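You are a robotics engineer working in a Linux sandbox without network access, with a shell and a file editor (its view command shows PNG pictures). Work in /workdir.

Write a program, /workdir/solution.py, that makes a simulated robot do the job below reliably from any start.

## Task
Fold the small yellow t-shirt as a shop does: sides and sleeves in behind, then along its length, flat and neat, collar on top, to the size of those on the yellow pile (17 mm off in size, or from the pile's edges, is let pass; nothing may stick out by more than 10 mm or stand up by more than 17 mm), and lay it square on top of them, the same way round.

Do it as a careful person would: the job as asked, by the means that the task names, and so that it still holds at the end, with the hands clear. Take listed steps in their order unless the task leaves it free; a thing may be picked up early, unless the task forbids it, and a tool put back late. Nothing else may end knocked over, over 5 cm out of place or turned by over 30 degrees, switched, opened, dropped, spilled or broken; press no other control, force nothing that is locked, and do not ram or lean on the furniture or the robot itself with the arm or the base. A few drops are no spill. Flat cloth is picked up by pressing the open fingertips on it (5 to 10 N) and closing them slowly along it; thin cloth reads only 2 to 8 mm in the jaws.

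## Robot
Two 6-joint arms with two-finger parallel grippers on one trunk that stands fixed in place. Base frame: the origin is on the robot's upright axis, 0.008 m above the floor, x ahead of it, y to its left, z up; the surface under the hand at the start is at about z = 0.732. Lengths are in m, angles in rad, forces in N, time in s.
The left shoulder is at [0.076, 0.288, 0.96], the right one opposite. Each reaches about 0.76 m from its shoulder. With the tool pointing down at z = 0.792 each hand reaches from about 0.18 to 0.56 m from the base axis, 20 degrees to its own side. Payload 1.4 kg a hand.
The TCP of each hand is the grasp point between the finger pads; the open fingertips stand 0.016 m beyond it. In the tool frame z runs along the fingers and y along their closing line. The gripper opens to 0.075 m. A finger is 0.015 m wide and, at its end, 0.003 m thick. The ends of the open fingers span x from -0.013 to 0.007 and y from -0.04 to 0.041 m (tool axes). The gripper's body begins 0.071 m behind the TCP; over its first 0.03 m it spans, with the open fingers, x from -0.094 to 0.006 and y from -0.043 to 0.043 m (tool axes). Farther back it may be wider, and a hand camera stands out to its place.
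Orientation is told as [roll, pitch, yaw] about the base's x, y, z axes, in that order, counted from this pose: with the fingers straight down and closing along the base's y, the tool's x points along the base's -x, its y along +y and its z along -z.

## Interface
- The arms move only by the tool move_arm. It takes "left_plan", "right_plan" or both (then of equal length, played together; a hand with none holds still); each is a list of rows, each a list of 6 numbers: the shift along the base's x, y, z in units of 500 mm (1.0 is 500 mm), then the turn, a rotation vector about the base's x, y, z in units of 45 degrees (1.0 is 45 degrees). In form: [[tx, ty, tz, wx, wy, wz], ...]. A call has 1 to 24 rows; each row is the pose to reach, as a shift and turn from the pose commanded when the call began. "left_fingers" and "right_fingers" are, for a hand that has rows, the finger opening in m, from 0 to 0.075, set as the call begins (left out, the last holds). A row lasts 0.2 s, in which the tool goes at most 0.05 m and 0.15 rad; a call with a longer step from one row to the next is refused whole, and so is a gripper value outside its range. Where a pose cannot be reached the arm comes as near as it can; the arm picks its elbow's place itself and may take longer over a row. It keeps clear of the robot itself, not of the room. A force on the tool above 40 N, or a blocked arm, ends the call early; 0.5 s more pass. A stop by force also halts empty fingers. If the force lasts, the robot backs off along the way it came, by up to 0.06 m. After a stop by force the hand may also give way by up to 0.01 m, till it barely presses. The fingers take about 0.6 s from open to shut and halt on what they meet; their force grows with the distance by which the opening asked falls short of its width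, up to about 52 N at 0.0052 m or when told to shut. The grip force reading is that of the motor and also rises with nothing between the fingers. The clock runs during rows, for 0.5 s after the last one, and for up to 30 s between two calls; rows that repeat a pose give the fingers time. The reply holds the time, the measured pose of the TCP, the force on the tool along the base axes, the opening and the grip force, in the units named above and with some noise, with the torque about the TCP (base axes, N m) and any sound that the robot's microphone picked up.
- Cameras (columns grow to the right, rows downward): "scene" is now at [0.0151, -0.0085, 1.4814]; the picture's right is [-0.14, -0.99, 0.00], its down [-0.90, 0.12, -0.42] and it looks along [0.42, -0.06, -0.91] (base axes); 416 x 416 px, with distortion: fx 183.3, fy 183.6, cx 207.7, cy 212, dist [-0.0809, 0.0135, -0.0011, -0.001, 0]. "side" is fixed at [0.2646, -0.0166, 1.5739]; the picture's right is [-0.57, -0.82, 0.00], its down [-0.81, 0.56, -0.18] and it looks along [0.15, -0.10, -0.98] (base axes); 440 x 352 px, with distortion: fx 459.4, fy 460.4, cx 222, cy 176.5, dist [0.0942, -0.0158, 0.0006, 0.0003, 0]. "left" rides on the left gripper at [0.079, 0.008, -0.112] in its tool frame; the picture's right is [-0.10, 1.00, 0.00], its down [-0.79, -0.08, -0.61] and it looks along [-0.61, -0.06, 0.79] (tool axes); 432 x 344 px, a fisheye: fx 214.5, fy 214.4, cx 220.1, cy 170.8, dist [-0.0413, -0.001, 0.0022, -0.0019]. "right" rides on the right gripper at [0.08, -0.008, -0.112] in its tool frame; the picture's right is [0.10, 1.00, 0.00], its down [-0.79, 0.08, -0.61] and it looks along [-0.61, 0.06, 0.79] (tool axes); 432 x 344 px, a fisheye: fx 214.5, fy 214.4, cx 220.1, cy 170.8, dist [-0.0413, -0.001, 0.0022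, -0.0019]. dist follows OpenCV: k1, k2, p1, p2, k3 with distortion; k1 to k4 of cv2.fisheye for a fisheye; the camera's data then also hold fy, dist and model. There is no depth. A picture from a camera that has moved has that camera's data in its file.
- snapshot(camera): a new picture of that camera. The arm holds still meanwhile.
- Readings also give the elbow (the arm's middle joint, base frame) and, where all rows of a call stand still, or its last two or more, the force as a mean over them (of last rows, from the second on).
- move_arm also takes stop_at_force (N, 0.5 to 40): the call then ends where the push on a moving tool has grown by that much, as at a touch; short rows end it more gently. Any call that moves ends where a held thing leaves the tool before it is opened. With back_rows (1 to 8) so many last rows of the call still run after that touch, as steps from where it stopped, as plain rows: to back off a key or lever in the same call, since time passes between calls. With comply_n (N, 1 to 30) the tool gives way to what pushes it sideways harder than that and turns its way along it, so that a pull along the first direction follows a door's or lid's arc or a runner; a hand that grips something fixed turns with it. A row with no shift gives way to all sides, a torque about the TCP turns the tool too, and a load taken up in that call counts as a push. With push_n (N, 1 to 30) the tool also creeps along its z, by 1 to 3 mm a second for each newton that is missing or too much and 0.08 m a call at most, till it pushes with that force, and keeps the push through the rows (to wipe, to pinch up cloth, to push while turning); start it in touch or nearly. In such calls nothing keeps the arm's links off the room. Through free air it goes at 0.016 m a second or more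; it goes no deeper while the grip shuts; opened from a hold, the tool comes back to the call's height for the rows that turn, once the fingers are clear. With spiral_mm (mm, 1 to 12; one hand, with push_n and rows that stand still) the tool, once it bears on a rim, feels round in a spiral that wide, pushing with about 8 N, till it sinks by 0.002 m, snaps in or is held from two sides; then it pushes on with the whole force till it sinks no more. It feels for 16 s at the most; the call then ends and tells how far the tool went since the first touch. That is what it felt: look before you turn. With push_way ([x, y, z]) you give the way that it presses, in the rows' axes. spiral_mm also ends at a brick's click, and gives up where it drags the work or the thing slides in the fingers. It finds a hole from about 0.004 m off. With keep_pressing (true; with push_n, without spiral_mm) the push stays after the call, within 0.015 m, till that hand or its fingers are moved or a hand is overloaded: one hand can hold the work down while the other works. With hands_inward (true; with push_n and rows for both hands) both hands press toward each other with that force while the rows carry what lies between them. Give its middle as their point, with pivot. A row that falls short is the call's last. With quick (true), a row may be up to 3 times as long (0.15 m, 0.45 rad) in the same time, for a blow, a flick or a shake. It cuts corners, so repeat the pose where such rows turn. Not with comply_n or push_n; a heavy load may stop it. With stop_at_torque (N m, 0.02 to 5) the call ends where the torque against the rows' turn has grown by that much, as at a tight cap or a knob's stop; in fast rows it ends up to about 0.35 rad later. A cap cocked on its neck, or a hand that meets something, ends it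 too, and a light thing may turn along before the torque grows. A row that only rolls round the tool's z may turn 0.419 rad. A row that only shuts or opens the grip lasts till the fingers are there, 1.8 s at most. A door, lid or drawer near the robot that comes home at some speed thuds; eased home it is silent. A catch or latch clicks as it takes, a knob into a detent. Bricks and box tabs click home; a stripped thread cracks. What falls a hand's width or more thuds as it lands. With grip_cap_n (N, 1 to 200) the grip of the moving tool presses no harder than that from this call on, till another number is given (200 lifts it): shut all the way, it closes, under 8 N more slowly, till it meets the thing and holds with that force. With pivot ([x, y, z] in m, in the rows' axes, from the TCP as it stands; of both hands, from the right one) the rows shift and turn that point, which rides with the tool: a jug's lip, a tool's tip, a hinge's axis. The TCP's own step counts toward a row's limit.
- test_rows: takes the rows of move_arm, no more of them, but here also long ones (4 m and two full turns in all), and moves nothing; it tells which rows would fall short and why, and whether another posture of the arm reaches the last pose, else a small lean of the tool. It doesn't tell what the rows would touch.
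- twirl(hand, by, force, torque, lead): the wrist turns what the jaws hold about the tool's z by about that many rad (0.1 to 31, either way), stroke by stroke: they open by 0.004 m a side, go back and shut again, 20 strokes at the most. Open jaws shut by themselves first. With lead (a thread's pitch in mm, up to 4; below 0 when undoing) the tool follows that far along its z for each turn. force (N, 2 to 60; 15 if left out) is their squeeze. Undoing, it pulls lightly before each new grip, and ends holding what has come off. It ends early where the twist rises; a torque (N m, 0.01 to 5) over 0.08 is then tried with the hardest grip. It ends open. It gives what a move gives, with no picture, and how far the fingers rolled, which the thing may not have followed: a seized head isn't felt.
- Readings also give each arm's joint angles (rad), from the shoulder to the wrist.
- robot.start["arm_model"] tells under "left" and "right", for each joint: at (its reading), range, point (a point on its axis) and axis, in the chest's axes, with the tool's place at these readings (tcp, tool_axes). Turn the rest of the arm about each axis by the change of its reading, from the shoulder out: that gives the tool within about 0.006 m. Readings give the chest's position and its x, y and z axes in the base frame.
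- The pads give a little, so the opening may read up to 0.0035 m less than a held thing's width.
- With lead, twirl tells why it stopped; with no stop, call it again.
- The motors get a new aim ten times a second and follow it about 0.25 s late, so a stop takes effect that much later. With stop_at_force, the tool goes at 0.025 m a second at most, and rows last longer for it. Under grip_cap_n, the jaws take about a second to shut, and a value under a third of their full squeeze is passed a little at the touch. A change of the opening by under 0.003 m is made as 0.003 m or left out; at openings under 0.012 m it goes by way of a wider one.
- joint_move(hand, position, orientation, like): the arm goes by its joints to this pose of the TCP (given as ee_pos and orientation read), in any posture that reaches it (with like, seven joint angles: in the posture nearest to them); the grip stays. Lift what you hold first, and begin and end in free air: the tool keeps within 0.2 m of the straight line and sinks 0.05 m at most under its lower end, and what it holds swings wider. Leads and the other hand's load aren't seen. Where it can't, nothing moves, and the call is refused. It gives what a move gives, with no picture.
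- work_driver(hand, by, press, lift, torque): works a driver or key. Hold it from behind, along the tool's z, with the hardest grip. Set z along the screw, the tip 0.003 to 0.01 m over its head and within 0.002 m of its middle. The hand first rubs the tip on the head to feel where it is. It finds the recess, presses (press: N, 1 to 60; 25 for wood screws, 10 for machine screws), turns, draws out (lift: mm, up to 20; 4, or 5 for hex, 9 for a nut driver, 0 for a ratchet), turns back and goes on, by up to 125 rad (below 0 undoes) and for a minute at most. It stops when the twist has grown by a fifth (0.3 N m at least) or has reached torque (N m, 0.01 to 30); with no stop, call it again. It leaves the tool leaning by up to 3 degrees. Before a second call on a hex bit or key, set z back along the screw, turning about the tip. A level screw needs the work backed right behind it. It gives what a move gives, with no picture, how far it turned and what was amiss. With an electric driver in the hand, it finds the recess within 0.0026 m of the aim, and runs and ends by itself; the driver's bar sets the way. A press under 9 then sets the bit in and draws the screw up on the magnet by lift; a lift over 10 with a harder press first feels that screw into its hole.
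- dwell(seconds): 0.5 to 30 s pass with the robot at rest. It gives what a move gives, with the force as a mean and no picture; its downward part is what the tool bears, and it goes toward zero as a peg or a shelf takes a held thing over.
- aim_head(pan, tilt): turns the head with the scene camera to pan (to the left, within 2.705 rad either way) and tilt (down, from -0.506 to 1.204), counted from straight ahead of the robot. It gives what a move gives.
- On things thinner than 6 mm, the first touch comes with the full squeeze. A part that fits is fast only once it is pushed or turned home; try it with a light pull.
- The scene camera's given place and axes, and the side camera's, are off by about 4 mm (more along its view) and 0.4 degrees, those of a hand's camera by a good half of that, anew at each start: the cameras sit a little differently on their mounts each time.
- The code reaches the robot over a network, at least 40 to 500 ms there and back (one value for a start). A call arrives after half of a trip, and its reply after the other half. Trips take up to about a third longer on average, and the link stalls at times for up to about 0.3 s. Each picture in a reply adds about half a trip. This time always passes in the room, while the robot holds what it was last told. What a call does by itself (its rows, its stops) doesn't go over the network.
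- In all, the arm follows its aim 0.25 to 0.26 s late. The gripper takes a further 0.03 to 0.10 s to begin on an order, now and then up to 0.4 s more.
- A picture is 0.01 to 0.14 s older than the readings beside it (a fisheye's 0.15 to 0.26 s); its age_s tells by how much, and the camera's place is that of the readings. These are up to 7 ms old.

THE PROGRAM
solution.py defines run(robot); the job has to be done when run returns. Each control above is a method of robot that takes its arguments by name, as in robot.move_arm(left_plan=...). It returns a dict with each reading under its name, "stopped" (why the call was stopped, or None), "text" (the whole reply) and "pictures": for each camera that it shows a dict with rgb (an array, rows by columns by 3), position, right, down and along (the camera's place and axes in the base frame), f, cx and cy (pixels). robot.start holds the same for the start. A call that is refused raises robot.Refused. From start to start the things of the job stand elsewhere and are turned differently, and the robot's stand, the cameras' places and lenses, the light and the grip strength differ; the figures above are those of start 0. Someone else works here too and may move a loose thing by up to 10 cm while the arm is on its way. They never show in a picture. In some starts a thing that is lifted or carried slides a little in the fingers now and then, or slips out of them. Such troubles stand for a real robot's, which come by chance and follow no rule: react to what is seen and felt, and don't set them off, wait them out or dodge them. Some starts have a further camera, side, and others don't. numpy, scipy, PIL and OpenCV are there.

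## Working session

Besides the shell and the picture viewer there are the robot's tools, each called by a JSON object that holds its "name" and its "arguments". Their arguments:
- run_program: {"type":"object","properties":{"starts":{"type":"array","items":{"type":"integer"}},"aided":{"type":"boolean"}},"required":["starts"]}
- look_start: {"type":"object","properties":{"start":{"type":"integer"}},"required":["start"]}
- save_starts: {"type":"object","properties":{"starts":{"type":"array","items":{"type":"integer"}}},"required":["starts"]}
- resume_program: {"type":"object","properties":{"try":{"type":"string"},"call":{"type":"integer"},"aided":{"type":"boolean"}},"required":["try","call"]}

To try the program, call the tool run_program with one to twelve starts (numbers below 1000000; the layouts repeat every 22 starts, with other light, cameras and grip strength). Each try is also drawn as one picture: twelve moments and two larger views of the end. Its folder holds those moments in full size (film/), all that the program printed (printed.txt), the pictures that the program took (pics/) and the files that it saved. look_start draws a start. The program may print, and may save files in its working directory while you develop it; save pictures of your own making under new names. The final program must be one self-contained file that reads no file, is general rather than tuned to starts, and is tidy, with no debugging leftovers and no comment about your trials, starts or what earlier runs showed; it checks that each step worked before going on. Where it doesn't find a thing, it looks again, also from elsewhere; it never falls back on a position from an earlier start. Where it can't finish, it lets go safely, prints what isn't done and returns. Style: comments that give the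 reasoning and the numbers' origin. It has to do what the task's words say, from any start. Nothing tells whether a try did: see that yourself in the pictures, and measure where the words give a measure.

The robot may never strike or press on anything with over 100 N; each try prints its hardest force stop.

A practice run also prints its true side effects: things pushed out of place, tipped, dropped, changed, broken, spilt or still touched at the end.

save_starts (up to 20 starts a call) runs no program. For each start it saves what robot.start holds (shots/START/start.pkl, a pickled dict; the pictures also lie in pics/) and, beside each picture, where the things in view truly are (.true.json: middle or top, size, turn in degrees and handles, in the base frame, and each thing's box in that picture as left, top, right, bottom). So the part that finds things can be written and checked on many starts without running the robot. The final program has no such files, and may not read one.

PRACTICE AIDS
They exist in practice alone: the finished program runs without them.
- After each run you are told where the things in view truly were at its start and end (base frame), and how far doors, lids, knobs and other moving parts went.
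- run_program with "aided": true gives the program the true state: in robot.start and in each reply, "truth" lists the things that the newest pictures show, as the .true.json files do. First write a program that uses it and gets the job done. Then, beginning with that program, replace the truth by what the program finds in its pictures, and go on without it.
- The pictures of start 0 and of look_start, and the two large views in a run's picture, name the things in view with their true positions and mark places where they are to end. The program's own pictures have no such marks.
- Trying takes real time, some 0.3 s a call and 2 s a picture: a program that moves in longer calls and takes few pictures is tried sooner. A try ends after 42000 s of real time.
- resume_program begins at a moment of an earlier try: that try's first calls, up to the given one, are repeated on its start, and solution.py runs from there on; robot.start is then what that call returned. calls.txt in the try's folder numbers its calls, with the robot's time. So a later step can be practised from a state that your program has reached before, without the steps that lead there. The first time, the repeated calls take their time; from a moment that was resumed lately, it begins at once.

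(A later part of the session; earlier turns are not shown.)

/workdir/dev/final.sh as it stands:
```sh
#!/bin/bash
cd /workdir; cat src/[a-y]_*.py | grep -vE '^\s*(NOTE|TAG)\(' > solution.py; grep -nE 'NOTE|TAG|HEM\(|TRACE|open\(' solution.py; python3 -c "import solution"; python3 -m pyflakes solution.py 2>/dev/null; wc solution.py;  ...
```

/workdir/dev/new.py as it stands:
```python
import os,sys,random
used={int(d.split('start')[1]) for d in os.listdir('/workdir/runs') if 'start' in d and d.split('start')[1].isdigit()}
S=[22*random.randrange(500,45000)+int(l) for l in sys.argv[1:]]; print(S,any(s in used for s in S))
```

```bash
cd /workdir; cat src/g_place.py
```

```text
# ---------------------------------------------------------------------------
# Laying the folded shirt on the pile
# ---------------------------------------------------------------------------

# Only the right hand reaches the pile, and a shirt that hangs from one hand comes unfolded. So the hand takes
# the right corner of the fold, which holds all layers, and draws the packet up over the pile's far left corner.
PACKET = FOLDED * [1.02, 1.04]
PRINT_HEIGHT = 0.025    # the packet's thickness at its print
DIAGONAL = 0.73         # from the held corner to the packet's centre of weight, counted from its u axis
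# Drawn by a corner, the packet follows like a trailer whose axle lies on that diagonal,
# this far behind the packet's middle and behind the fingers.
AXLE, DRAWBAR = 0.1, 0.21
# Straight along the diagonal it would hook over the pile's corner like a cap, and take the top shirt along.
SLANT = 0.4
# Cloth pulled round the pile's edge grips it like a rope on a capstan. So the fingers start high, and come down
# by this slope to the packet's own thickness over the pile.
DRAW_SLOPE, DRAW_HEIGHT = 0.3, 0.02
CORNER_OPENING = 0.055
# The jaws close along the diagonal. They lean so that one fingertip meets the table as the other meets the packet.
CORNER_HEADING, CORNER_LEAN = -0.8, 0.25
CORNER_GIVE = np.array([0.2, 0.75, 0.1])        # at this pinch only the pitch may be far off
INWARD = np.array([-np.sin(CORNER_HEADING), np.cos(CORNER_HEADING)])
CREEP = 0.007           # the upper half, with the print, creeps toward the fingers, ahead of the packet's outline
LAST_SLANT = 0.08       # the pinched cloth has play, so the packet is always swung square from this side
SWING_DRAG = 0.035      # a swing also drags the packet on, by this much for each radian
TOLERANCE = 0.017       # from the task


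def find_print(view, guess, span=0.07):
    """The print on the shirt's front: a frame at its round emblem, with u pointing away from the words under it."""
    grid = np.stack(np.meshgrid(*[0.0015 * np.arange(-100, 101)] * 2, indexing="ij"), -1)
    ink, radius = view.classes(guess.at(grid[..., 0], grid[..., 1])) < 1, np.linalg.norm(grid, axis=-1)
    # The emblem is a disc of 32 mm radius with bare cloth round it; the words lie 45 to 70 mm from its middle.
    disc, rim = radius[69:-69, 69:-69] < 0.033, abs(radius[69:-69, 69:-69] - 0.041) < 0.005
    score = cv2.filter2D(np.float32(ink), -1, disc / disc.sum() - 1.5 * rim / rim.sum()) * (radius < span)
    if score.max() < 0.25:
        return None
    middle, spots = grid.reshape(-1, 2)[score.argmax()], grid[ink]
    for _ in range(2):
        middle = spots[np.linalg.norm(spots - middle, axis=1) < 0.04].mean(0)
    away = np.sum(middle - spots[abs(np.linalg.norm(spots - middle, axis=1) - 0.056) < 0.013], axis=0)
    return guess.moved(*middle, np.arctan2(away[1], away[0]))


def triangulate_print(views, guess):
    """Where the emblem is, by these pictures' lines of sight (the first one's if they don't meet), or None."""
    rows, sums = [0.2 * UP[None]], [0.2 * guess.origin[2:]]     # the guessed height counts a little too
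    for view in views:
        emblem = find_print(view, guess)
        if emblem:
            sight = unit(emblem.origin - view.pose[0])
            rows.append(np.eye(3) - np.outer(sight, sight))
            sums.append(rows[-1] @ emblem.origin)
    if len(rows) == 1:
        return None
    rows, sums = np.vstack(rows), np.concatenate(sums)
    point = np.linalg.lstsq(rows, sums, rcond=None)[0]
    NOTE("tri", len(rows) // 3, np.linalg.norm(rows @ point - sums) * 1e3, (point[2] - guess.origin[2]) * 1e3)
    return point if np.linalg.norm(rows @ point - sums) < 0.007 else triangulate_print(views[:1], guess)


def measure_packet(view, guess):
    """The packet as seen from above, in a frame at its middle, with its size and its emblem's place."""
    emblem = find_print(view, guess.moved(0, 0, w=PRINT_HEIGHT))
    if emblem is None:
        raise Trouble("the folded shirt does not show its front")
    if np.cos(emblem.yaw - guess.yaw) < 0:
        guess = guess.moved(0.0, 0.0, np.pi)
    packet = Piece(view, search(view, PACKET, guess, 0.012, 0.06), -LENGTH / 2, LENGTH / 2, 0.02)
    if min(len(packet.near), len(packet.far)) < 8:
        raise Trouble("the folded shirt's ends can't be made out")
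    near, far = np.median(packet.near[:, 0]), np.sort(packet.far[:, 0])[-2]
    packet = Piece(view, packet.frame.moved((near + far) / 2, 0.0), (near - far) / 2, (far - near) / 2, 0.02)
    packet.length, packet.emblem = far - near, packet.frame.local(emblem.origin)[:2]
    NOTE("packet", packet.length * 1e3, packet.widths * 1e3, guess.local(packet.frame.origin)[:2] * 1e3, np.degrees(wrap(packet.frame.yaw - guess.yaw)), "em", packet.emblem * 1e3)
    return packet


def locate_packet(view, guess, span):
    frame, share = fit_outline(view, PACKET, search(view, PACKET, guess, 0.012, span), 0.012, (5, 4))
    NOTE("located", share * 100, guess.local(frame.origin)[:2] * 1e3, np.degrees(wrap(frame.yaw - guess.yaw)))
    if share < 0.3:
        raise Trouble("the folded shirt can't be made out")
    return frame, view


def starting_place(rig, view):
    """Where the packet is drawn from: 4 cm off the pile, at as little slant as reach and free table allow."""
    def check(slant):
        spot = rig.pile.moved(0.0, 0.0, DIAGONAL).moved(AXLE, 0.0, slant).at(0.2, 0.0)
        place = Frame(*spot[:2], rig.cal.table, rig.pile.yaw + slant)
        if (min(distance(hand, spot) for hand in HANDS) > SLIDE_REACH - 0.022
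                or beyond(place.at(*outline_points(1.23 * PACKET)[0].T)) > 0.004):
            raise Trouble("there is no room beside the pile")
        return place

    beyond = overhang_gauge(view, rig.cal.table)
    return first_plan(check, np.append(np.arange(SLANT, 1.1, 0.05), 0.0))


def plan_slide(rig, start, goal):
    """One hand presses on the packet's middle and takes it to the goal, or part of the way there."""
    def plan(option):
        turn, end, hand = option
        way = [Frame(*(start.origin + s * (end - start.origin)), start.yaw + s * turn) for s in np.linspace(0, 1, 12)]
        if min(pile_distance(rig, frame, PACKET) for frame in way[1:]) < min(0.012, pile_distance(rig, start, PACKET)):
            raise Trouble("the pile is in the way")
        far = max(way[0], way[-1], key=lambda frame: distance(hand, frame.origin))
        if distance(hand, far.origin) > SLIDE_REACH:
            raise Trouble("the folded shirt is out of reach")
        # Far out, the hand has to slant along the arm, and to press on the near side of the middle.
        heading = bearing(hand, far.origin) - far.yaw
        u, v = min(0.0, PRESS_REACH + 0.01 - distance(hand, far.origin)) * np.array([np.cos(heading), np.sin(heading)])
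        if abs(turn) > 0.6:     # a wide turn needs the wrist's roll in both directions
            heading = bearing(hand, (start.origin + end) / 2) - start.yaw - turn / 2
        return plan_shove(rig, start, way[-1], {hand: (u, v, heading, 0.0)})

    turn = wrap(goal.yaw - start.yaw)
    aside = goal.origin + 0.1 * rig.pile.axes[:, 1]     # from here the way to the goal is free of the pile
    ends = [goal.origin] + [start.origin + share * (aside - start.origin) for share in (1.0, 0.7, 0.5, 0.3, 0.0)]
    return first_plan(plan, [(turn * part, end, hand) for part in (1.0, 0.5) for end in ends for hand in HANDS[::-1]])


def bring_beside_pile(rig, frame):
    """Turn and slide the packet to its starting place, and measure both it and the pile afresh."""
    for _ in range(2 * TRIES):
        TAG("turn", frame.moved(-0.22, 0))
        frame, view = look_for(rig, frame.origin, lambda view, span: locate_packet(view, frame, span))
        goal = starting_place(rig, view)
        NOTE("goal", np.degrees(goal.yaw - rig.pile.yaw), goal.local(frame.origin)[:2] * 1e3, np.degrees(wrap(frame.yaw - goal.yaw)), pile_distance(rig, frame, PACKET) * 1e3)
        # A nearly stretched arm hardly turns the packet and may push it out of reach, so more is left to the draw.
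        stretched = min(distance(hand, goal.origin) for hand in HANDS) > CARRY_REACH
        off, askew = (0.04, 0.28) if stretched else (0.03, 0.12)
        if (np.linalg.norm(frame.origin - goal.origin) < off and abs(wrap(frame.yaw - goal.yaw)) < askew
                and pile_distance(rig, frame, PACKET) > 0.018):
            TAG("pile2", rig.pile.moved(-0.22, 0))
            find_pile(rig)
            TAG("packet", frame.moved(-0.22, 0))
            packet = measure_packet(look_from_above(rig, frame), frame)
            size = np.array([packet.length, packet.widths.mean()])
            if abs(size - np.ptp(PACKET, axis=0)).max() > TOLERANCE + 0.005:    # measured to about 5 mm
                raise Trouble("the folded shirt has not come out at the pile's size")
            if np.cos(packet.frame.yaw - goal.yaw) > 0.9:       # the outline alone doesn't tell collar from fold
                return packet
            frame = packet.frame
        else:
            frame = shove(rig, view, plan_slide(rig, frame, goal))
    raise Trouble("the folded shirt could not be brought beside the pile")


def corner_pose(rig, corner, height, give=LOOSE):
    """The right hand's pose at the origin of a frame that is turned like the packet."""
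    angles = corner.yaw + CORNER_HEADING, 0.0, CORNER_LEAN
    return {"right": rig.ease("right", corner.at(0.0, 0.0, height), angles, give)}


def draw_onto_pile(rig, corner, grip, emblem):
    """Draw the held packet home, steering by its print. grip and emblem are places (u, v) on the packet.

    Returns the corner's last frame, and whether the packet has arrived.
    """
    def place(hitch, turn):
        return track.moved(*hitch, turn - DIAGONAL)

    def drawbar(turn):
        return np.array([np.cos(turn), np.sin(turn)])

    def stride(turn):
        swung = hitch + DRAWBAR * (drawbar(askew) - drawbar(turn)) - 0.3 * step * drawbar(turn)
        end, height = swung - 0.7 * step * drawbar(turn), DRAW_HEIGHT + DRAW_SLOPE * max(along - step, 0.0)
        return turn, end, [corner_pose(rig, place(spot, turn), height) for spot in (swung, end)]

    # In the track's frame the packet comes in along +u; hitch is the fingers' place and home their goal.
    track = rig.pile.moved(0.0, 0.0, DIAGONAL)
    home, target = (track.local(rig.pile.at(*spot))[:2] for spot in (grip, emblem))
    hitch, turn = track.local(corner.origin)[:2], wrap(corner.yaw - rig.pile.yaw)
    axle = hitch - home + DRAWBAR * (drawbar(turn) - drawbar(0.0))
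    if np.linalg.norm(axle) > 0.13:
        # Up over the pile's edge, and straight for the axle's goal until the print lies on top.
        start, turn = hitch, np.arctan2(axle[1], axle[0])
        hitch = home + [DRAWBAR, 0.0] + (0.115 - DRAWBAR) * drawbar(turn)
        path = [corner_pose(rig, place(start + share * (hitch - start), turn), height)
                for share, height in ((0.1, 0.024), (0.3, 0.044), (0.8, 0.055), (1.0, DRAW_HEIGHT + 0.1 * DRAW_SLOPE))]
    else:
        path = [corner_pose(rig, place(hitch, turn), DRAW_HEIGHT)]
    # Far out the hand has to tilt for reach, and the packet then runs about 5 mm wide of its line.
    lead = np.interp(distance("right", rig.pile.at(*grip)), (0.43, 0.46), (0.0, 0.005))
    before, reckoned = 0.0, None
    for _ in range(2 * TRIES):
        if not carry(rig, path, step=0.017):
            return place(track.local(rig.tip("right")[0])[:2], turn), False
        guess = place(hitch, turn).moved(*(emblem - grip), w=PRINT_HEIGHT)
        seen = triangulate_print([rig.look("right"), rig.look()], guess)
        # Unseen, the print is taken to follow the fingers; the pinch has gathered 15 mm of the cloth between them.
        middle = (track.local(guess.origin) - [0.015, 0, 0] if seen is None else track.local(seen))[:2] - target
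        askew = np.arcsin(np.clip((middle[1] - hitch[1] + home[1]) / (target[0] - home[0]), -0.9, 0.9))
        # The cloth bends at the fingers: by a fifth of the last swing, and by 0.03 rad under the pull alone.
        along, aside = middle + [CREEP, 0.0] + AXLE * (drawbar(askew - 0.2 * (askew - before) - 0.03) - drawbar(0.0))
        # A look places the axle no better than reckoning on from the last one does (5 mm), so both count alike.
        aside = aside if reckoned is None else (aside + reckoned) / 2
        NOTE("at", np.array([along, aside]) * 1e3, np.degrees(askew))
        if along > 0.02:
            # The axle is steered for its line half of the way ahead, as it drifts aside while it hangs off the pile.
            # A wide swing back bunches the cloth, so the slant shrinks by 0.3 rad a step toward the goal.
            step, widest = min(along - 0.012, 0.028), min(0.95, 0.15 + 11 * along)
            turn = np.clip(np.arctan2(aside + lead, max(along / 2, 0.034)), -widest, widest)
        elif turn == 0.0 and along < 0.006 and abs(askew) < 0.06:
            break
        else:
            turn = 0.0 if turn in (LAST_SLANT, 0.0) else LAST_SLANT
            step = max(along - SWING_DRAG * (abs(askew - turn) + turn), 0.0)
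        turn, hitch, path = first_plan(stride, turn * np.array([1.0, 0.8, 0.6, 0.3]))     # as wide as the arm reaches
        before, reckoned = askew, aside - step * np.sin(turn)
    return place(hitch, turn), True


def lay_on_pile(rig, frame):
    packet = None
    rig.face(rig.pile.at(0.1, 0.2))
    for _ in range(TRIES):
        if packet is None:
            packet = bring_beside_pile(rig, frame)
            # The outer fingertip comes down 6 mm beyond the corner, which is rounded by 3 percent.
            grip = (-0.97 * np.array([packet.length, packet.widths[0]]) / 2
                    + INWARD * (CORNER_OPENING / 2 * np.cos(CORNER_LEAN) - 0.006))
            corner = packet.frame.moved(*grip)
        poses = [corner_pose(rig, corner, *step) for step in ((0.09, LOOSE), (0.016, CORNER_GIVE), (0.03, LOOSE))]
        # Under 2.5 mm, the jaws hold only the upper half.
        if (approach(rig, rig.look(), poses[0], CORNER_OPENING)
                and pinch(rig, *poses, CORNER_OPENING, 0.0025) is not None):
            TAG("drag", rig.pile.moved(-0.22, 0))
            corner, arrived = draw_onto_pile(rig, corner, grip, packet.emblem)
            if arrived:
                release(rig, lambda way, up: corner_pose(rig, corner.moved(*(-way * INWARD)), DRAW_HEIGHT + up),
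                        way=0.03, opening=0.03)
            let_go(rig, ["right"])
            if arrived or np.linalg.norm(rig.pile.local(corner.origin)[:2] - grip) < 0.02:
                return
        frame = Frame(*corner.at(*-grip)[:2], rig.cal.table, corner.yaw)
        if np.linalg.norm(rig.pile.local(frame.origin)[:2]) > 0.19:     # still on the table: begin again
            packet = None
        else:
            emblem = find_print(look_from_above(rig, corner), corner.moved(*(packet.emblem - grip), w=0.015))
            if emblem:
                corner = Frame(*emblem.origin[:2], rig.pile.origin[2], corner.yaw).moved(*(grip - packet.emblem))
    raise Trouble("the folded shirt could not be held by its corner")


def pat_flat(rig):
    """Press once near each corner: the pinches and the fold's ends leave puffs there of up to 6 mm."""
    def pose(spot, height, give):
        return {"right": rig.ease("right", rig.pile.at(*spot, height), (rig.pile.yaw, 0.0, 0.0), give)}

    # With the jaws 5 cm apart, the fingertips stay 25 mm from the edges, which could curl up and catch on them.
    NOTE("top", TOP(rig))
    for spot in ((-0.083, -0.04), (-0.083, 0.04), (0.067, 0.04), (0.067, -0.04)):
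        over, down = pose(spot, 0.08, LOOSE), pose(spot, 0.018, LEVEL)
        rig.travel(over, fingers=0.05)
        if not rig.go(down):
            rig.stay(down, 4, **SHOVE)
        rise(rig, over)
        NOTE("top", TOP(rig))
    rig.park()


def inspect(rig):
    """Measure the shirt on the pile against the task's tolerance, and say how it lies."""
    TAG("laid", rig.pile.moved(-0.22, 0))
    packet = measure_packet(look_from_above(rig, rig.pile), rig.pile)
    size, wanted = np.array([packet.length, packet.widths.max()]), np.ptp(FOLDED, axis=0)
    halves = np.array([[-1, -1], [-1, 1], [1, -1], [1, 1]]) / 2
    corners = packet.frame.at(halves[:, 0] * packet.length, halves[:, 1] * packet.widths.repeat(2))
    off = abs(rig.pile.local(corners)[:, :2] - halves * wanted).max()
    print(f"The shirt measures {1e3 * size[1]:.0f} x {1e3 * size[0]:.0f} mm, those of the pile "
          f"{1e3 * wanted[1]:.0f} x {1e3 * wanted[0]:.0f} mm; its edges are within {1e3 * off:.0f} mm of theirs.")
    if max(off, *abs(size - wanted)) > TOLERANCE:
        raise Trouble("its size or its place is farther off than is let pass")


# ---------------------------------------------------------------------------
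# The job
# ---------------------------------------------------------------------------

def run(robot):
    rig = Rig(robot)
    to_do = ["folding the sides in", "folding along the length", "laying the shirt square on the pile"]
    try:
        rig.park()
        shirt = calibrate(rig)
        find_pile(rig)
        for side in (-1, 1):
            shirt = fold_side(rig, shirt, side)
        to_do.pop(0)
        packet = fold_length(rig, shirt)
        to_do.pop(0)
        lay_on_pile(rig, packet)
        TAG("pat", rig.pile)
        pat_flat(rig)
        inspect(rig)
        print("Done.")
    except Exception as why:        # whatever has gone wrong, the hands must not be left on the cloth
        NOTE("FAIL", TRACE())
        print(f"Not done: {', '.join(to_do)} ({why}).")
        try:
            let_go(rig, HANDS)
        except (Trouble, robot.Refused) as why:
            print(f"The hands could not be taken clear ({why}).")
```

```bash
cd /workdir; dev/final.sh; cp solution.py solution_076.py; rm -rf src_076; cp -r src src_076; python3 dev/new.py 0 1 2 3 4 5 6 7 8 9 10 11 12 13 14 15 16 17 18 19 20 21; cat dev/clean.py | head -60
```

```text
 1544 10676 80330 solution.py
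[157102, 889439, 579812, 331279, 68358, 182605, 488780, 917825, 256682, 812843, 503942, 774521, 957144, 772235, 961876, 92591, 437882, 115451, 669280, 335871, 269608, 167661] False
"""clean.py RUN: replay the calibration of a clean try, then show pile / packet / end from above"""
import sys
ARGS=sys.argv[1:]
__name__='x'
exec(open('/workdir/dev/recal.py').read())
from multiprocessing import Pool
def view_of(rig,f):
    v=View(pic(f)); cam='right' if 'right' in os.path.basename(f) else 'left'
    A=rot(rot_vector(v.told[1]@MOUNT[cam][1].T)); rd=(v.told[0]-A@MOUNT[cam][0],A)
    v.pose=rig.cal.camera_pose(cam,v,rd); v.warmth[:]=1; v.tip=rig.cal.true_pose(cam,*rd)[0]; return v
def top(v,P,h,label):
    q=0.0008; g=0.14-np.arange(int(0.28/q))*q; hh=0.12-np.arange(int(0.24/q))*q
    uv=v.project(P.at(g[:,None],hh,h)).astype(np.float32); a=cv2.remap(v.lens['rgb'],uv[...,0],uv[...,1],2).astype(np.float32); a*=190/np.percentile(a[...,0],80)
    y=a.mean(2); a=(a+3*(cv2.GaussianBlur(y,(0,0),1)-cv2.GaussianBlur(y,(0,0),6))[...,None]).clip(0,255).astype(np.uint8)
    for u,w in outline_points(FOLDED,0.008)[0]: cv2.circle(a,(int((0.12-w)/q),int((0.14-u)/q)),1,(0,0,255),-1)
    cv2.putText(a,label,(3,12),0,0.45,(255,0,255)); return a
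def one(d):
    s=d.split('start')[1]; rig=Fake(d); c=d+'/cal.pkl'
    if os.path.exists(c): rig.cal.errors,rig.cal.table=pickle.load(open(c,'rb'))
    else:
        calibrate(rig); pickle.dump((rig.cal.errors,rig.cal.table),open(c,'wb'))
    fs=[f for f in sorted(glob.glob(d+'/pics/*.png')) if ('right' in os.path.basename(f) or 'left' in os.path.basename(f)) and int(os.path.basename(f)[:3])>54]
    vs=[v for v in (view_of(rig,f) for f in fs) if v.tip[2]-rig.cal.table>0.15]
    def guess(v):
        p,A=v.pose; return p
    # pile pictures: the first, and the third from last
    def pile_of(v):
        best=(None,0)
        g=Frame(*v.tip[:2],rig.cal.table+0.04,-1.5)
        g=search(v,FOLDED,g,PILE_EDGE,0.25,np.pi/2,0.008)
        return fit_pile(v,g)
    P,sh=pile_of(vs[-3])
    try: K=measure_packet(vs[-1],P)
    except Trouble as e: return s+' '+str(e),[top(vs[-1],P,0.018,s)]*2
    L=P.local(K.frame.origin)*1e3
    g=search(vs[-2],PACKET,Frame(*vs[-2].tip[:2],rig.cal.table,P.yaw+0.5),0.012,0.25,0.8,0.008)
    K0=measure_packet(vs[-2],g)
    cs=np.array([[1,1],[1,-1],[-1,-1],[-1,1]])/2
    off=(P.local(K.frame.at(*(cs*[K.length,K.widths.mean()]).T))[:,:2]-cs*np.ptp(FOLDED,axis=0))*1e3
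    txt='%s pile %s %.1f | du %3.0f dv %3.0f yaw %4.1f | size %3.0f x %3.0f/%3.0f (before %3.0f x %3.0f/%3.0f slant %.2f emb %s) emb %s off %.0f'%(s,(P.origin*1e3).round().astype(int),np.degrees(P.yaw)-90,L[0],L[1],np.degrees(wrap(K.frame.yaw-P.yaw)),K.length*1e3,*K.widths*1e3,K0.length*1e3,*K0.widths*1e3,wrap(K0.frame.yaw-P.yaw),(K0.emblem*1e3).round().astype(int),(K.emblem*1e3).round().astype(int),abs(off).max())
    return txt,[top(vs[-2],K0.frame,0.018,s+' before'),top(vs[-1],P,0.018,s)]
ds=sorted(glob.glob(f'/workdir/runs/{ARGS[0]}_start*'),key=lambda s:int(s.split('start')[1]))
R=[one(d) for d in ds]
for t,_ in R: print(t)
for k,n in ((0,'b'),(1,'a')):
    ims=[r[1][k] for r in R]; ims+=[ims[0]*0]*(-len(ims)%6)
    Image.fromarray(np.vstack([np.hstack(ims[k:k+6]) for k in range(0,len(ims),6)])).save(f'/tmp/{n}.png')
```

```bash
cd /workdir; cmp solution.py solution_076.py && echo same; grep -c NOTE solution.py; ls runs | cut -d_ -f1 | sort -u | tail -3
```

```text
same
0
073
074
075
```

{"name": "run_program", "arguments": {"starts": [157102,579812,68358,488780,256682,503942,957144,961876,437882,669280,269608,772235]}}

```text
start 157102: the program ran to its end; ended at 395 s after 206 calls; force stops 0; side effects: none; picture: runs/076_start157102/film.png
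truly, at the start (base frame, m): small yellow t-shirt middle [0.489, -0.038, 0.747], its own corners (two of the hem, then the upper outer ends) [[0.285, -0.237, 0.747], [0.235, 0.092, 0.747], [0.564, 0.229, 0.748], [0.641, -0.27, 0.748]], the middle of its top edge [0.689, -0.007, 0.746], 100% lying open; folded yellow t-shirt middle [0.349, -0.512, 0.776], turned -117.0 degrees; folded yellow t-shirt middle [0.358, -0.51, 0.755], turned -119.0 degrees
truly, at the end (base frame, m): small yellow t-shirt middle [0.346, -0.511, 0.799], its own corners (two of the hem, then the upper outer ends) [[0.439, -0.494, 0.791], [0.388, -0.589, 0.792], [0.348, -0.502, 0.791], [0.367, -0.577, 0.806]], the middle of its top edge [0.45, -0.563, 0.787], 28% lying open; folded yellow t-shirt middle [0.349, -0.513, 0.776], turned -117.0 degrees; folded yellow t-shirt middle [0.358, -0.51, 0.755], turned -119.0 degrees
The shirt measures 185 x 218 mm, those of the pile 181 x 218 mm; its edges are within 10 mm of theirs.
Done.

start 579812: the program ran to its end; ended at 294 s after 195 calls; force stops 0; side effects: none; picture: runs/076_start579812/film.png
truly, at the start (base frame, m): small yellow t-shirt middle [0.496, 0.045, 0.752], its own corners (two of the hem, then the upper outer ends) [[0.252, -0.105, 0.751], [0.276, 0.227, 0.752], [0.628, 0.288, 0.752], [0.592, -0.215, 0.752]], the middle of its top edge [0.698, 0.03, 0.751], 100% lying open; folded yellow t-shirt middle [0.414, -0.427, 0.781], turned -99.0 degrees; folded yellow t-shirt middle [0.424, -0.427, 0.76], turned -101.0 degrees
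truly, at the end (base frame, m): small yellow t-shirt middle [0.413, -0.428, 0.804], its own corners (two of the hem, then the upper outer ends) [[0.499, -0.414, 0.797], [0.48, -0.488, 0.797], [0.449, -0.379, 0.801], [0.451, -0.483, 0.809]], the middle of its top edge [0.526, -0.445, 0.791], 26% lying open; folded yellow t-shirt middle [0.414, -0.427, 0.781], turned -99.0 degrees; folded yellow t-shirt middle [0.424, -0.427, 0.76], turned -101.0 degrees
The shirt measures 180 x 216 mm, those of the pile 181 x 218 mm; its edges are within 8 mm of theirs.
Done.

start 68358: the program ran to its end; ended at 252 s after 182 calls; force stops 0; side effects: none; picture: runs/076_start68358/film.png
truly, at the start (base frame, m): small yellow t-shirt middle [0.431, -0.02, 0.732], its own corners (two of the hem, then the upper outer ends) [[0.196, -0.182, 0.732], [0.203, 0.151, 0.732], [0.55, 0.229, 0.732], [0.54, -0.275, 0.733]], the middle of its top edge [0.634, -0.025, 0.732], 100% lying open; folded yellow t-shirt middle [0.369, -0.49, 0.761], turned -87.0 degrees; folded yellow t-shirt middle [0.381, -0.483, 0.74], turned -90.0 degrees
truly, at the end (base frame, m): small yellow t-shirt middle [0.359, -0.493, 0.785], its own corners (two of the hem, then the upper outer ends) [[0.437, -0.463, 0.777], [0.438, -0.538, 0.777], [0.364, -0.476, 0.777], [0.396, -0.52, 0.783]], the middle of its top edge [0.471, -0.49, 0.773], 27% lying open; folded yellow t-shirt middle [0.369, -0.491, 0.761], turned -87.0 degrees; folded yellow t-shirt middle [0.381, -0.483, 0.74], turned -90.0 degrees
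The shirt measures 194 x 216 mm, those of the pile 181 x 218 mm; its edges are within 12 mm of theirs.
Done.

start 488780: the program ran to its end; ended at 362 s after 216 calls; force stops 0; side effects: none; picture: runs/076_start488780/film.png
truly, at the start (base frame, m): small yellow t-shirt middle [0.57, 0.146, 0.743], its own corners (two of the hem, then the upper outer ends) [[0.367, -0.055, 0.743], [0.315, 0.274, 0.743], [0.643, 0.413, 0.744], [0.722, -0.085, 0.744]], the middle of its top edge [0.77, 0.178, 0.742], 100% lying open
truly, at the end (base frame, m): small yellow t-shirt middle [0.557, -0.306, 0.794], its own corners (two of the hem, then the upper outer ends) [[0.634, -0.247, 0.788], [0.651, -0.34, 0.787], [0.582, -0.241, 0.794], [0.615, -0.329, 0.799]], the middle of its top edge [0.652, -0.258, 0.8], 27% lying open
The shirt measures 195 x 216 mm, those of the pile 181 x 218 mm; its edges are within 10 mm of theirs.
Done.

start 256682: the program ran to its end; ended at 282 s after 184 calls; force stops 0; side effects: none; picture: runs/076_start256682/film.png
truly, at the start (base frame, m): small yellow t-shirt middle [0.475, 0.03, 0.735], its own corners (two of the hem, then the upper outer ends) [[0.229, -0.115, 0.734], [0.26, 0.217, 0.735], [0.612, 0.27, 0.736], [0.566, -0.232, 0.735]], the middle of its top edge [0.677, 0.011, 0.734], 100% lying open; folded yellow t-shirt middle [0.346, -0.423, 0.764], turned -86.0 degrees; folded yellow t-shirt middle [0.358, -0.412, 0.742], turned -88.0 degrees
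truly, at the end (base frame, m): small yellow t-shirt middle [0.342, -0.424, 0.786], its own corners (two of the hem, then the upper outer ends) [[0.424, -0.396, 0.78], [0.424, -0.463, 0.779], [0.352, -0.395, 0.782], [0.386, -0.455, 0.788]], the middle of its top edge [0.452, -0.421, 0.776], 27% lying open; folded yellow t-shirt middle [0.346, -0.423, 0.764], turned -86.0 degrees; folded yellow t-shirt middle [0.358, -0.412, 0.742], turned -88.0 degrees
The shirt measures 196 x 217 mm, those of the pile 181 x 218 mm; its edges are within 13 mm of theirs.
Done.

start 503942: the program ran to its end; ended at 367 s after 224 calls; force stops 0; side effects: none; picture: runs/076_start503942/film.png
truly, at the start (base frame, m): small yellow t-shirt middle [0.538, 0.174, 0.749], its own corners (two of the hem, then the upper outer ends) [[0.399, -0.075, 0.748], [0.258, 0.227, 0.749], [0.535, 0.451, 0.749], [0.749, -0.006, 0.749]], the middle of its top edge [0.722, 0.26, 0.748], 100% lying open; folded yellow t-shirt middle [0.432, -0.294, 0.778], turned -81.0 degrees; folded yellow t-shirt middle [0.441, -0.29, 0.756], turned -83.0 degrees
truly, at the end (base frame, m): small yellow t-shirt middle [0.43, -0.295, 0.801], its own corners (two of the hem, then the upper outer ends) [[0.498, -0.24, 0.792], [0.507, -0.344, 0.793], [0.433, -0.26, 0.805], [0.481, -0.318, 0.799]], the middle of its top edge [0.544, -0.277, 0.789], 27% lying open
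The shirt measures 184 x 218 mm, those of the pile 181 x 218 mm; its edges are within 9 mm of theirs.
Done.

start 957144: the program ran to its end; ended at 320 s after 191 calls; force stops 0; side effects: none; picture: runs/076_start957144/film.png
truly, at the start (base frame, m): small yellow t-shirt middle [0.52, -0.101, 0.739], its own corners (two of the hem, then the upper outer ends) [[0.285, -0.263, 0.738], [0.292, 0.07, 0.739], [0.64, 0.149, 0.74], [0.629, -0.355, 0.739]], the middle of its top edge [0.723, -0.105, 0.738], 100% lying open; folded yellow t-shirt middle [0.384, -0.537, 0.768], turned -82.0 degrees; folded yellow t-shirt middle [0.394, -0.53, 0.747], turned -85.0 degrees
truly, at the end (base frame, m): small yellow t-shirt middle [0.375, -0.539, 0.791], its own corners (two of the hem, then the upper outer ends) [[0.448, -0.485, 0.783], [0.454, -0.588, 0.783], [0.377, -0.534, 0.783], [0.429, -0.573, 0.794]], the middle of its top edge [0.487, -0.523, 0.78], 28% lying open; folded yellow t-shirt middle [0.384, -0.537, 0.768], turned -82.0 degrees; folded yellow t-shirt middle [0.394, -0.53, 0.747], turned -85.0 degrees
The shirt measures 191 x 221 mm, those of the pile 181 x 218 mm; its edges are within 9 mm of theirs.
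Done.

start 961876: the program ran to its end; ended at 362 s after 214 calls; force stops 0; side effects: none; picture: runs/076_start961876/film.png
truly, at the start (base frame, m): small yellow t-shirt middle [0.523, -0.033, 0.732], its own corners (two of the hem, then the upper outer ends) [[0.318, -0.232, 0.732], [0.269, 0.098, 0.732], [0.599, 0.233, 0.734], [0.673, -0.266, 0.733]], the middle of its top edge [0.723, -0.003, 0.732], 100% lying open; folded yellow t-shirt middle [0.543, -0.463, 0.761], turned -81.0 degrees; folded yellow t-shirt middle [0.554, -0.451, 0.74], turned -84.0 degrees
truly, at the end (base frame, m): small yellow t-shirt middle [0.534, -0.468, 0.784], its own corners (two of the hem, then the upper outer ends) [[0.602, -0.41, 0.778], [0.618, -0.476, 0.779], [0.532, -0.453, 0.776], [0.586, -0.501, 0.786]], the middle of its top edge [0.649, -0.451, 0.773], 28% lying open
The shirt measures 189 x 226 mm, those of the pile 181 x 218 mm; its edges are within 12 mm of theirs.
Done.

start 437882: the program ran to its end; ended at 263 s after 178 calls; force stops 0; side effects: none; picture: runs/076_start437882/film.png
truly, at the start (base frame, m): small yellow t-shirt middle [0.437, 0.082, 0.748], its own corners (two of the hem, then the upper outer ends) [[0.175, -0.031, 0.748], [0.246, 0.295, 0.748], [0.603, 0.304, 0.749], [0.495, -0.189, 0.749]], the middle of its top edge [0.635, 0.039, 0.748], 100% lying open; folded yellow t-shirt middle [0.365, -0.341, 0.777], turned -96.0 degrees; folded yellow t-shirt middle [0.375, -0.345, 0.756], turned -99.0 degrees
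truly, at the end (base frame, m): small yellow t-shirt middle [0.36, -0.337, 0.8], its own corners (two of the hem, then the upper outer ends) [[0.448, -0.329, 0.794], [0.436, -0.399, 0.793], [0.396, -0.294, 0.798], [0.397, -0.374, 0.803]], the middle of its top edge [0.466, -0.349, 0.791], 27% lying open; folded yellow t-shirt middle [0.365, -0.341, 0.777], turned -96.0 degrees; folded yellow t-shirt middle [0.375, -0.345, 0.756], turned -99.0 degrees
The shirt measures 197 x 214 mm, those of the pile 181 x 218 mm; its edges are within 11 mm of theirs.
Done.

start 669280: the program ran to its end; ended at 394 s after 195 calls; force stops 0; side effects: none; picture: runs/076_start669280/film.png
truly, at the start (base frame, m): small yellow t-shirt middle [0.495, 0.086, 0.742], its own corners (two of the hem, then the upper outer ends) [[0.294, -0.116, 0.742], [0.239, 0.212, 0.742], [0.566, 0.354, 0.743], [0.65, -0.144, 0.743]], the middle of its top edge [0.695, 0.12, 0.742], 100% lying open; folded yellow t-shirt middle [0.407, -0.403, 0.771], turned -73.0 degrees; folded yellow t-shirt middle [0.417, -0.391, 0.75], turned -75.0 degrees
truly, at the end (base frame, m): small yellow t-shirt middle [0.399, -0.402, 0.795], its own corners (two of the hem, then the upper outer ends) [[0.481, -0.364, 0.789], [0.486, -0.409, 0.786], [0.421, -0.34, 0.793], [0.457, -0.435, 0.801]], the middle of its top edge [0.504, -0.373, 0.785], 26% lying open; folded yellow t-shirt middle [0.407, -0.403, 0.771], turned -73.0 degrees; folded yellow t-shirt middle [0.417, -0.391, 0.75], turned -75.0 degrees
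The shirt measures 185 x 214 mm, those of the pile 181 x 218 mm; its edges are within 9 mm of theirs.
Done.

start 269608: the program ran to its end; ended at 332 s after 198 calls; force stops 0; side effects: none; picture: runs/076_start269608/film.png
truly, at the start (base frame, m): small yellow t-shirt middle [0.461, 0.221, 0.736], its own corners (two of the hem, then the upper outer ends) [[0.242, 0.037, 0.736], [0.217, 0.369, 0.736], [0.555, 0.482, 0.737], [0.594, -0.022, 0.737]], the middle of its top edge [0.662, 0.237, 0.736], 100% lying open; folded yellow t-shirt middle [0.497, -0.31, 0.765], turned -80.0 degrees; folded yellow t-shirt middle [0.506, -0.305, 0.744], turned -83.0 degrees
truly, at the end (base frame, m): small yellow t-shirt middle [0.489, -0.309, 0.788], its own corners (two of the hem, then the upper outer ends) [[0.562, -0.248, 0.781], [0.574, -0.354, 0.78], [0.513, -0.251, 0.788], [0.542, -0.346, 0.794]], the middle of its top edge [0.599, -0.289, 0.777], 26% lying open
The shirt measures 187 x 216 mm, those of the pile 181 x 218 mm; its edges are within 8 mm of theirs.
Done.

start 772235: the program ran to its end; ended at 336 s after 201 calls; force stops 0; side effects: none; picture: runs/076_start772235/film.png
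truly, at the start (base frame, m): small yellow t-shirt middle [0.483, -0.062, 0.738], its own corners (two of the hem, then the upper outer ends) [[0.211, -0.15, 0.737], [0.313, 0.167, 0.738], [0.669, 0.144, 0.738], [0.515, -0.337, 0.738]], the middle of its top edge [0.676, -0.124, 0.737], 100% lying open; folded yellow t-shirt middle [0.396, -0.555, 0.767], turned -128.0 degrees; folded yellow t-shirt middle [0.405, -0.553, 0.745], turned -131.0 degrees
truly, at the end (base frame, m): small yellow t-shirt middle [0.389, -0.544, 0.79], its own corners (two of the hem, then the upper outer ends) [[0.475, -0.573, 0.783], [0.419, -0.624, 0.782], [0.426, -0.525, 0.786], [0.398, -0.617, 0.798]], the middle of its top edge [0.48, -0.611, 0.779], 27% lying open; folded yellow t-shirt middle [0.396, -0.555, 0.767], turned -128.0 degrees; folded yellow t-shirt middle [0.405, -0.553, 0.745], turned -131.0 degrees
The shirt measures 189 x 218 mm, those of the pile 181 x 218 mm; its edges are within 10 mm of theirs.
Done.
```

```bash
cd /workdir; python3 dev/clean.py 076 | grep -v '^packet'; cp /tmp/a.png /tmp/a076.png; cp /tmp/b.png /tmp/b076.png; cat dev/s16.py
```

```text
68358 pile [ 372 -491  770] -86.7 | du  -2 dv  -2 yaw -1.4 | size 216 x 171/194 (before 219 x 172/191 slant 0.48 emb [-4  1]) emb [-6  0] off 6
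157102 pile [ 349 -512  786] -116.5 | du   6 dv  -2 yaw -2.2 | size 218 x 171/185 (before 222 x 169/183 slant 0.41 emb [-2  2]) emb [-5 -2] off 10
256682 pile [ 347 -420  771] -85.4 | du   5 dv  -3 yaw -1.3 | size 217 x 170/196 (before 221 x 172/190 slant 0.47 emb [-5  1]) emb [-7 -1] off 7
269608 pile [ 497 -308  774] -79.8 | du   0 dv  -1 yaw  0.4 | size 216 x 167/187 (before 220 x 170/187 slant 0.40 emb [-7  3]) emb [-10  -2] off 3
437882 pile [ 367 -338  783] -95.8 | du   1 dv   1 yaw  1.0 | size 214 x 168/197 (before 217 x 172/188 slant 0.45 emb [-7 -1]) emb [-10  -3] off 5
488780 pile [ 574 -311  780] -69.6 | du  -3 dv   3 yaw  0.3 | size 216 x 172/195 (before 222 x 169/207 slant 0.36 emb [-16  10]) emb [-16   6] off 5
503942 pile [ 433 -294  786] -80.6 | du   7 dv  -1 yaw -1.7 | size 218 x 168/184 (before 221 x 165/180 slant 0.43 emb [-3  0]) emb [-7 -4] off 9
579812 pile [ 417 -425  790] -98.5 | du   6 dv  -3 yaw -0.6 | size 216 x 174/180 (before 219 x 171/177 slant 0.47 emb [-4  0]) emb [-5 -3] off 8
669280 pile [ 409 -404  780] -72.4 | du  -0 dv  -1 yaw -1.1 | size 214 x 166/185 (before 218 x 170/180 slant 0.48 emb [-7  0]) emb [-11  -2] off 5
772235 pile [ 397 -555  778] -128.3 | du  -5 dv   2 yaw -0.1 | size 218 x 165/189 (before 223 x 171/188 slant 0.40 emb [-5  2]) emb [-6 -1] off 5
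957144 pile [ 384 -540  777] -81.8 | du  -1 dv  -2 yaw -1.1 | size 221 x 167/191 (before 221 x 170/189 slant 0.45 emb [-5  2]) emb [-8 -1] off 5
961876 pile [ 544 -468  772] -80.8 | du   1 dv  -5 yaw -0.6 | size 226 x 165/189 (before 224 x 173/186 slant 0.42 emb [-4  1]) emb [-7 -1] off 8
import sys
src=open('/workdir/dev/clean.py').read().split("ds=sorted")[0]; exec(src)
def sil(v,F,h):
    g=np.stack(np.meshgrid(*[np.arange(-150,151)*1e-3]*2,indexing='ij'),-1)
    m=np.nan_to_num(v.sample(v.yellow,v.project(F.at(g[...,0],g[...,1],h))),nan=-1)>0
    m=cv2.morphologyEx(np.uint8(m),cv2.MORPH_OPEN,np.ones((4,4),np.uint8))
    n,lab,st,_=cv2.connectedComponentsWithStats(m); return g[lab==1+st[1:,4].argmax()]*1e3
for r in ARGS:
  for d in sorted(glob.glob(f'/workdir/runs/{r}_start*')):
    rig=Fake(d); rig.cal.errors,rig.cal.table=pickle.load(open(d+'/cal.pkl','rb'))
    fs=[f for f in sorted(glob.glob(d+'/pics/*.png')) if ('right' in os.path.basename(f) or 'left' in os.path.basename(f)) and int(os.path.basename(f)[:3])>54]
    vs=[v for v in (view_of(rig,f) for f in fs) if v.tip[2]-rig.cal.table>0.15]
    v=vs[-3]; P,sh=fit_pile(v,search(v,FOLDED,Frame(*v.tip[:2],rig.cal.table+0.04,-1.5),PILE_EDGE,0.25,np.pi/2,0.008))
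    try:
        a,b=sil(v,P,PILE_EDGE),sil(vs[-1],P,0.016)
        over=np.concatenate([a.min(0)-b.min(0),b.max(0)-a.max(0)])
        rect=lambda p:np.sort(cv2.minAreaRect(np.float32(p))[1])
        print(d[-16:].rjust(16),'pile',np.ptp(a,axis=0),'over fold,right,collar,left',over.round(),'max %.0f'%abs(over).max(),'size+',(rect(b)-rect(a)).round())
    except Exception as e: print(d,e)
```

View /tmp/a076.png

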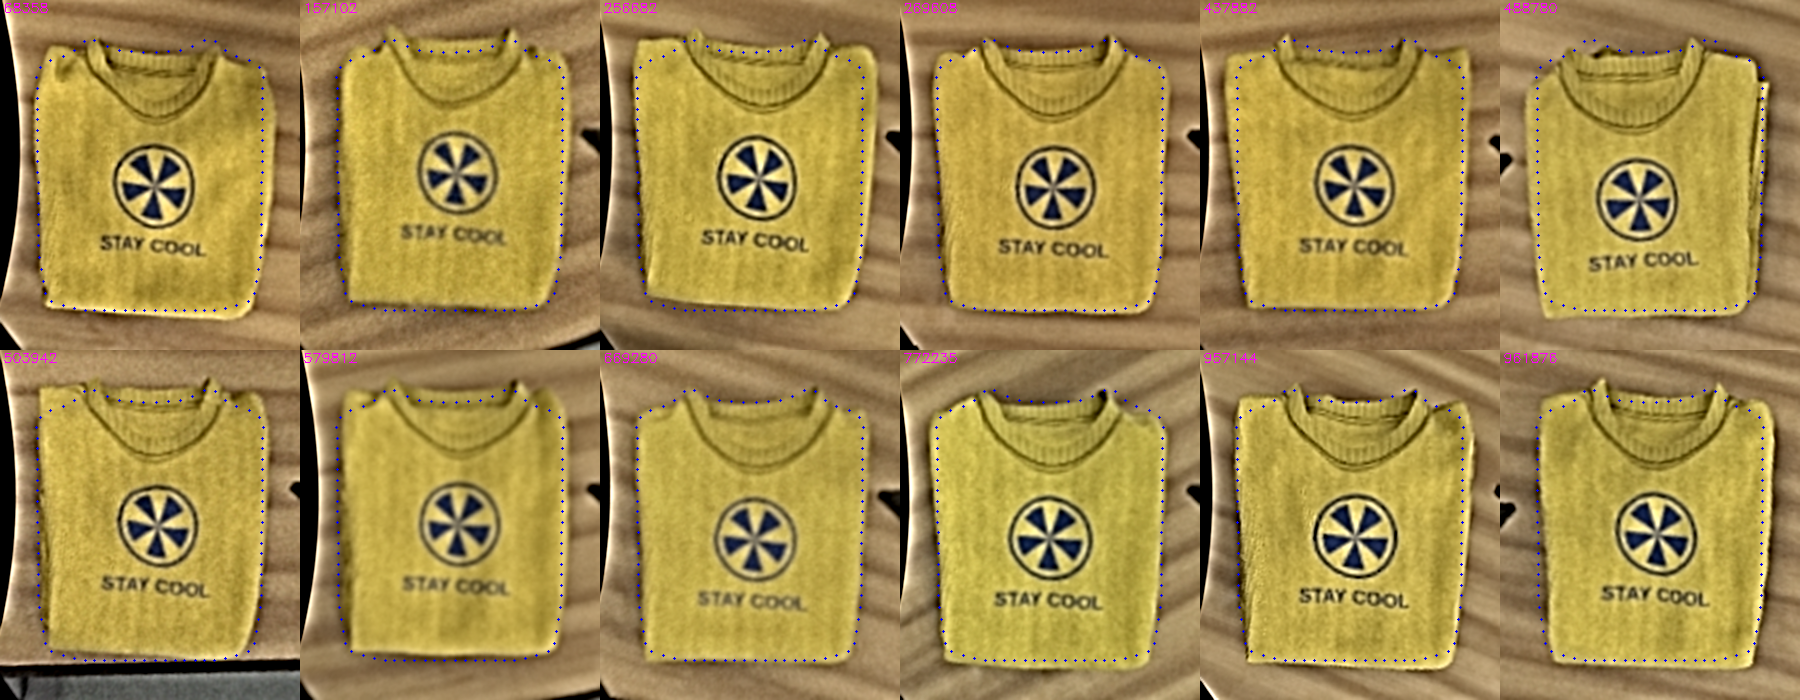

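```bash
cd /workdir; python3 dev/s16.py 076 | grep -v '^packet'; ls runs/076_start488780/pics | tr '\n' ' ' | sed 's/[0-9]*_[a-z]*\.json //g'; cat runs/076_start488780/printed.txt; cat dev/s21.py
```

```text
/076_start157102 pile [217. 180.] over fold,right,collar,left [-3.  6.  9. -1.] max 9 size+ [5. 5.]
/076_start256682 pile [217. 180.] over fold,right,collar,left [-2. 12.  8.  3.] max 12 size+ [16.  2.]
/076_start269608 pile [217. 180.] over fold,right,collar,left [1. 5. 3. 4.] max 5 size+ [9. 4.]
/076_start437882 pile [216. 180.] over fold,right,collar,left [-2.  6.  2. 10.] max 10 size+ [16.  0.]
/076_start488780 pile [218. 181.] over fold,right,collar,left [ 4.  3. -1. 10.] max 10 size+ [14.  2.]
/076_start503942 pile [216. 180.] over fold,right,collar,left [-1.  5. 10. -1.] max 10 size+ [4. 8.]
/076_start579812 pile [216. 180.] over fold,right,collar,left [-5.  4. 10. -3.] max 10 size+ [1. 4.]
/076_start669280 pile [216. 180.] over fold,right,collar,left [1. 5. 2. 1.] max 5 size+ [6. 3.]
s/076_start68358 pile [215. 180.] over fold,right,collar,left [6. 9. 3. 3.] max 9 size+ [14.  4.]
/076_start772235 pile [217. 180.] over fold,right,collar,left [ 6.  3. -2.  6.] max 6 size+ [9. 4.]
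/076_start957144 pile [216. 180.] over fold,right,collar,left [6. 9. 3. 2.] max 9 size+ [12.  6.]
/076_start961876 pile [218. 181.] over fold,right,collar,left [ 6.  9.  6. -2.] max 9 size+ [7. 8.]
000_left.png 000_right.png 000_scene.png 000_side.png 004_scene.png 006_scene.png 008_scene.png 010_scene.png 012_left.png 015_left.png 017_left.png 019_left.png 022_left.png 024_left.png 026_left.png 029_left.png 033_right.png 035_right.png 037_right.png 040_right.png 042_right.png 044_right.png 047_right.png 049_right.png 052_scene.png 054_scene.png 058_right.png 063_scene.png 069_scene.png 078_scene.png 082_scene.png 084_left.png 090_scene.png 092_scene.png 098_scene.png 099_scene.png 101_scene.png 103_left.png 108_scene.png 110_scene.png 116_scene.png 117_scene.png 122_scene.png 129_scene.png 132_scene.png 139_scene.png 141_scene.png 149_scene.png 152_scene.png 160_scene.png 164_scene.png 172_scene.png 174_scene.png 177_right.png 184_right.png 187_scene.png 189_scene.png 195_right.png 196_scene.png 198_right.png 199_scene.png 201_right.png 202_scene.png 204_right.png 205_scene.png 207_right.png 208_scene.png 210_right.png 211_scene.png 213_right.png 214_scene.png 241_right.png The shirt measures 195 x 216 mm, those of the pile 181 x 218 mm; its edges are within 10 mm of theirs.
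Done.
"""s21.py RUN...: the strip just before the length fold, against the final width"""
import sys
src=open('/workdir/dev/clean.py').read().split("ds=sorted")[0]; exec(src)
def NOTE(*a): pass
def scene(rig,f):
    w=View(pic(f)); w.pose=rig.cal.camera_pose('scene',w,None); return w
def rect(v,F,label,h=0.008):
    q=0.0016; g=0.47-np.arange(310)*q; hh=0.12-np.arange(150)*q
    uv=v.project(F.at(g[:,None],hh,h)).astype(np.float32); a=cv2.remap(v.lens['rgb'],uv[...,0],uv[...,1],2).astype(np.float32); a*=190/np.percentile(a[...,0],80)
    y=a.mean(2); a=(a+2*(cv2.GaussianBlur(y,(0,0),1)-cv2.GaussianBlur(y,(0,0),6))[...,None]).clip(0,255).astype(np.uint8)
    for s in (-1,1): a[::4,int((0.12-s*0.0905)/q)]=(0,0,255)
    cv2.putText(a,label,(3,12),0,0.4,(255,0,255)); return a
def one(d):
    rig=Fake(d); rig.cal.errors,rig.cal.table=pickle.load(open(d+'/cal.pkl','rb'))
    fs=[f for f in sorted(glob.glob(d+'/pics/*.png')) if ('right' in os.path.basename(f) or 'left' in os.path.basename(f)) and int(os.path.basename(f)[:3])>54]
    vs=[v for v in (view_of(rig,f) for f in fs) if v.tip[2]-rig.cal.table>0.15]
    v=vs[-3]; P,sh=fit_pile(v,search(v,FOLDED,Frame(*v.tip[:2],rig.cal.table+0.04,-1.5),PILE_EDGE,0.25,np.pi/2,0.008))
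    K=measure_packet(vs[-1],P)
    K0=measure_packet(vs[-2],search(vs[-2],PACKET,Frame(*vs[-2].tip[:2],rig.cal.table,P.yaw+0.5),0.012,0.25,0.8,0.008))
    strips=[]
    for f in sorted(glob.glob(d+'/pics/*scene.png')):
        if not 80<int(os.path.basename(f)[:3])<175: continue
        w=scene(rig,f); g=search(w,STRIP,Frame(0.2,0,rig.cal.table,0),0.008,0.25,0.7,0.008)
        pts=g.at(*np.meshgrid(np.arange(0.01,0.42,0.01),np.arange(-0.07,0.071,0.01)),0.008); rim=g.at(*np.meshgrid(np.arange(0.1,0.42,0.01),[-0.125,0.125]),0.008)
        if (w.classes(pts)>0).mean()>0.93 and (w.classes(rim)<0).mean()>0.97:
            try: strips.append((f,find_strip(w,g,0.03)))
            except Trouble: pass
    out=[]
    for f,s in (strips[0],strips[-1]):
        out.append([SIDE[h]*1e3*np.interp([0.02,0.12,0.22,0.32,0.40],*s.sides[h][::int(SIDE[h])].T) for h in HANDS])
    s=strips[0][1]
    return d.split('/')[-1],np.array(out),K0.widths*1e3,K.widths*1e3,rect(s.view,s.frame,'%s %.0f'%(d.split('start')[1],K.widths[1]*1e3)),s.widths*1e3,strips[0][0]
ds=[d for r in ARGS for d in sorted(glob.glob(f'/workdir/runs/{r}_start*'))]
R=[]
for d in ds:
    try: R.append(one(d))
    except Exception as e: print(d,repr(e))
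R.sort(key=lambda r:r[3][1])
np.set_printoptions(precision=0,suppress=True,linewidth=200)
for n,o,k0,k,_,sw,f in R: print(n.ljust(16),'L%2d'%(int(n.split('start')[1])%22),'strip',o[0].sum(0).round(),o[1].sum(0).round(),sw.round(),'packet',k0.round(),'end',k.round(),f[-13:-10])
ims=[r[4] for r in R]; ims+=[ims[0]*0]*(-len(ims)%12)
Image.fromarray(np.vstack([np.hstack(ims[k:k+12]) for k in range(0,len(ims),12)])).save('/tmp/a.png')
pickle.dump([r[:4]+r[5:] for r in R],open('/tmp/s21.pkl','wb'))
```

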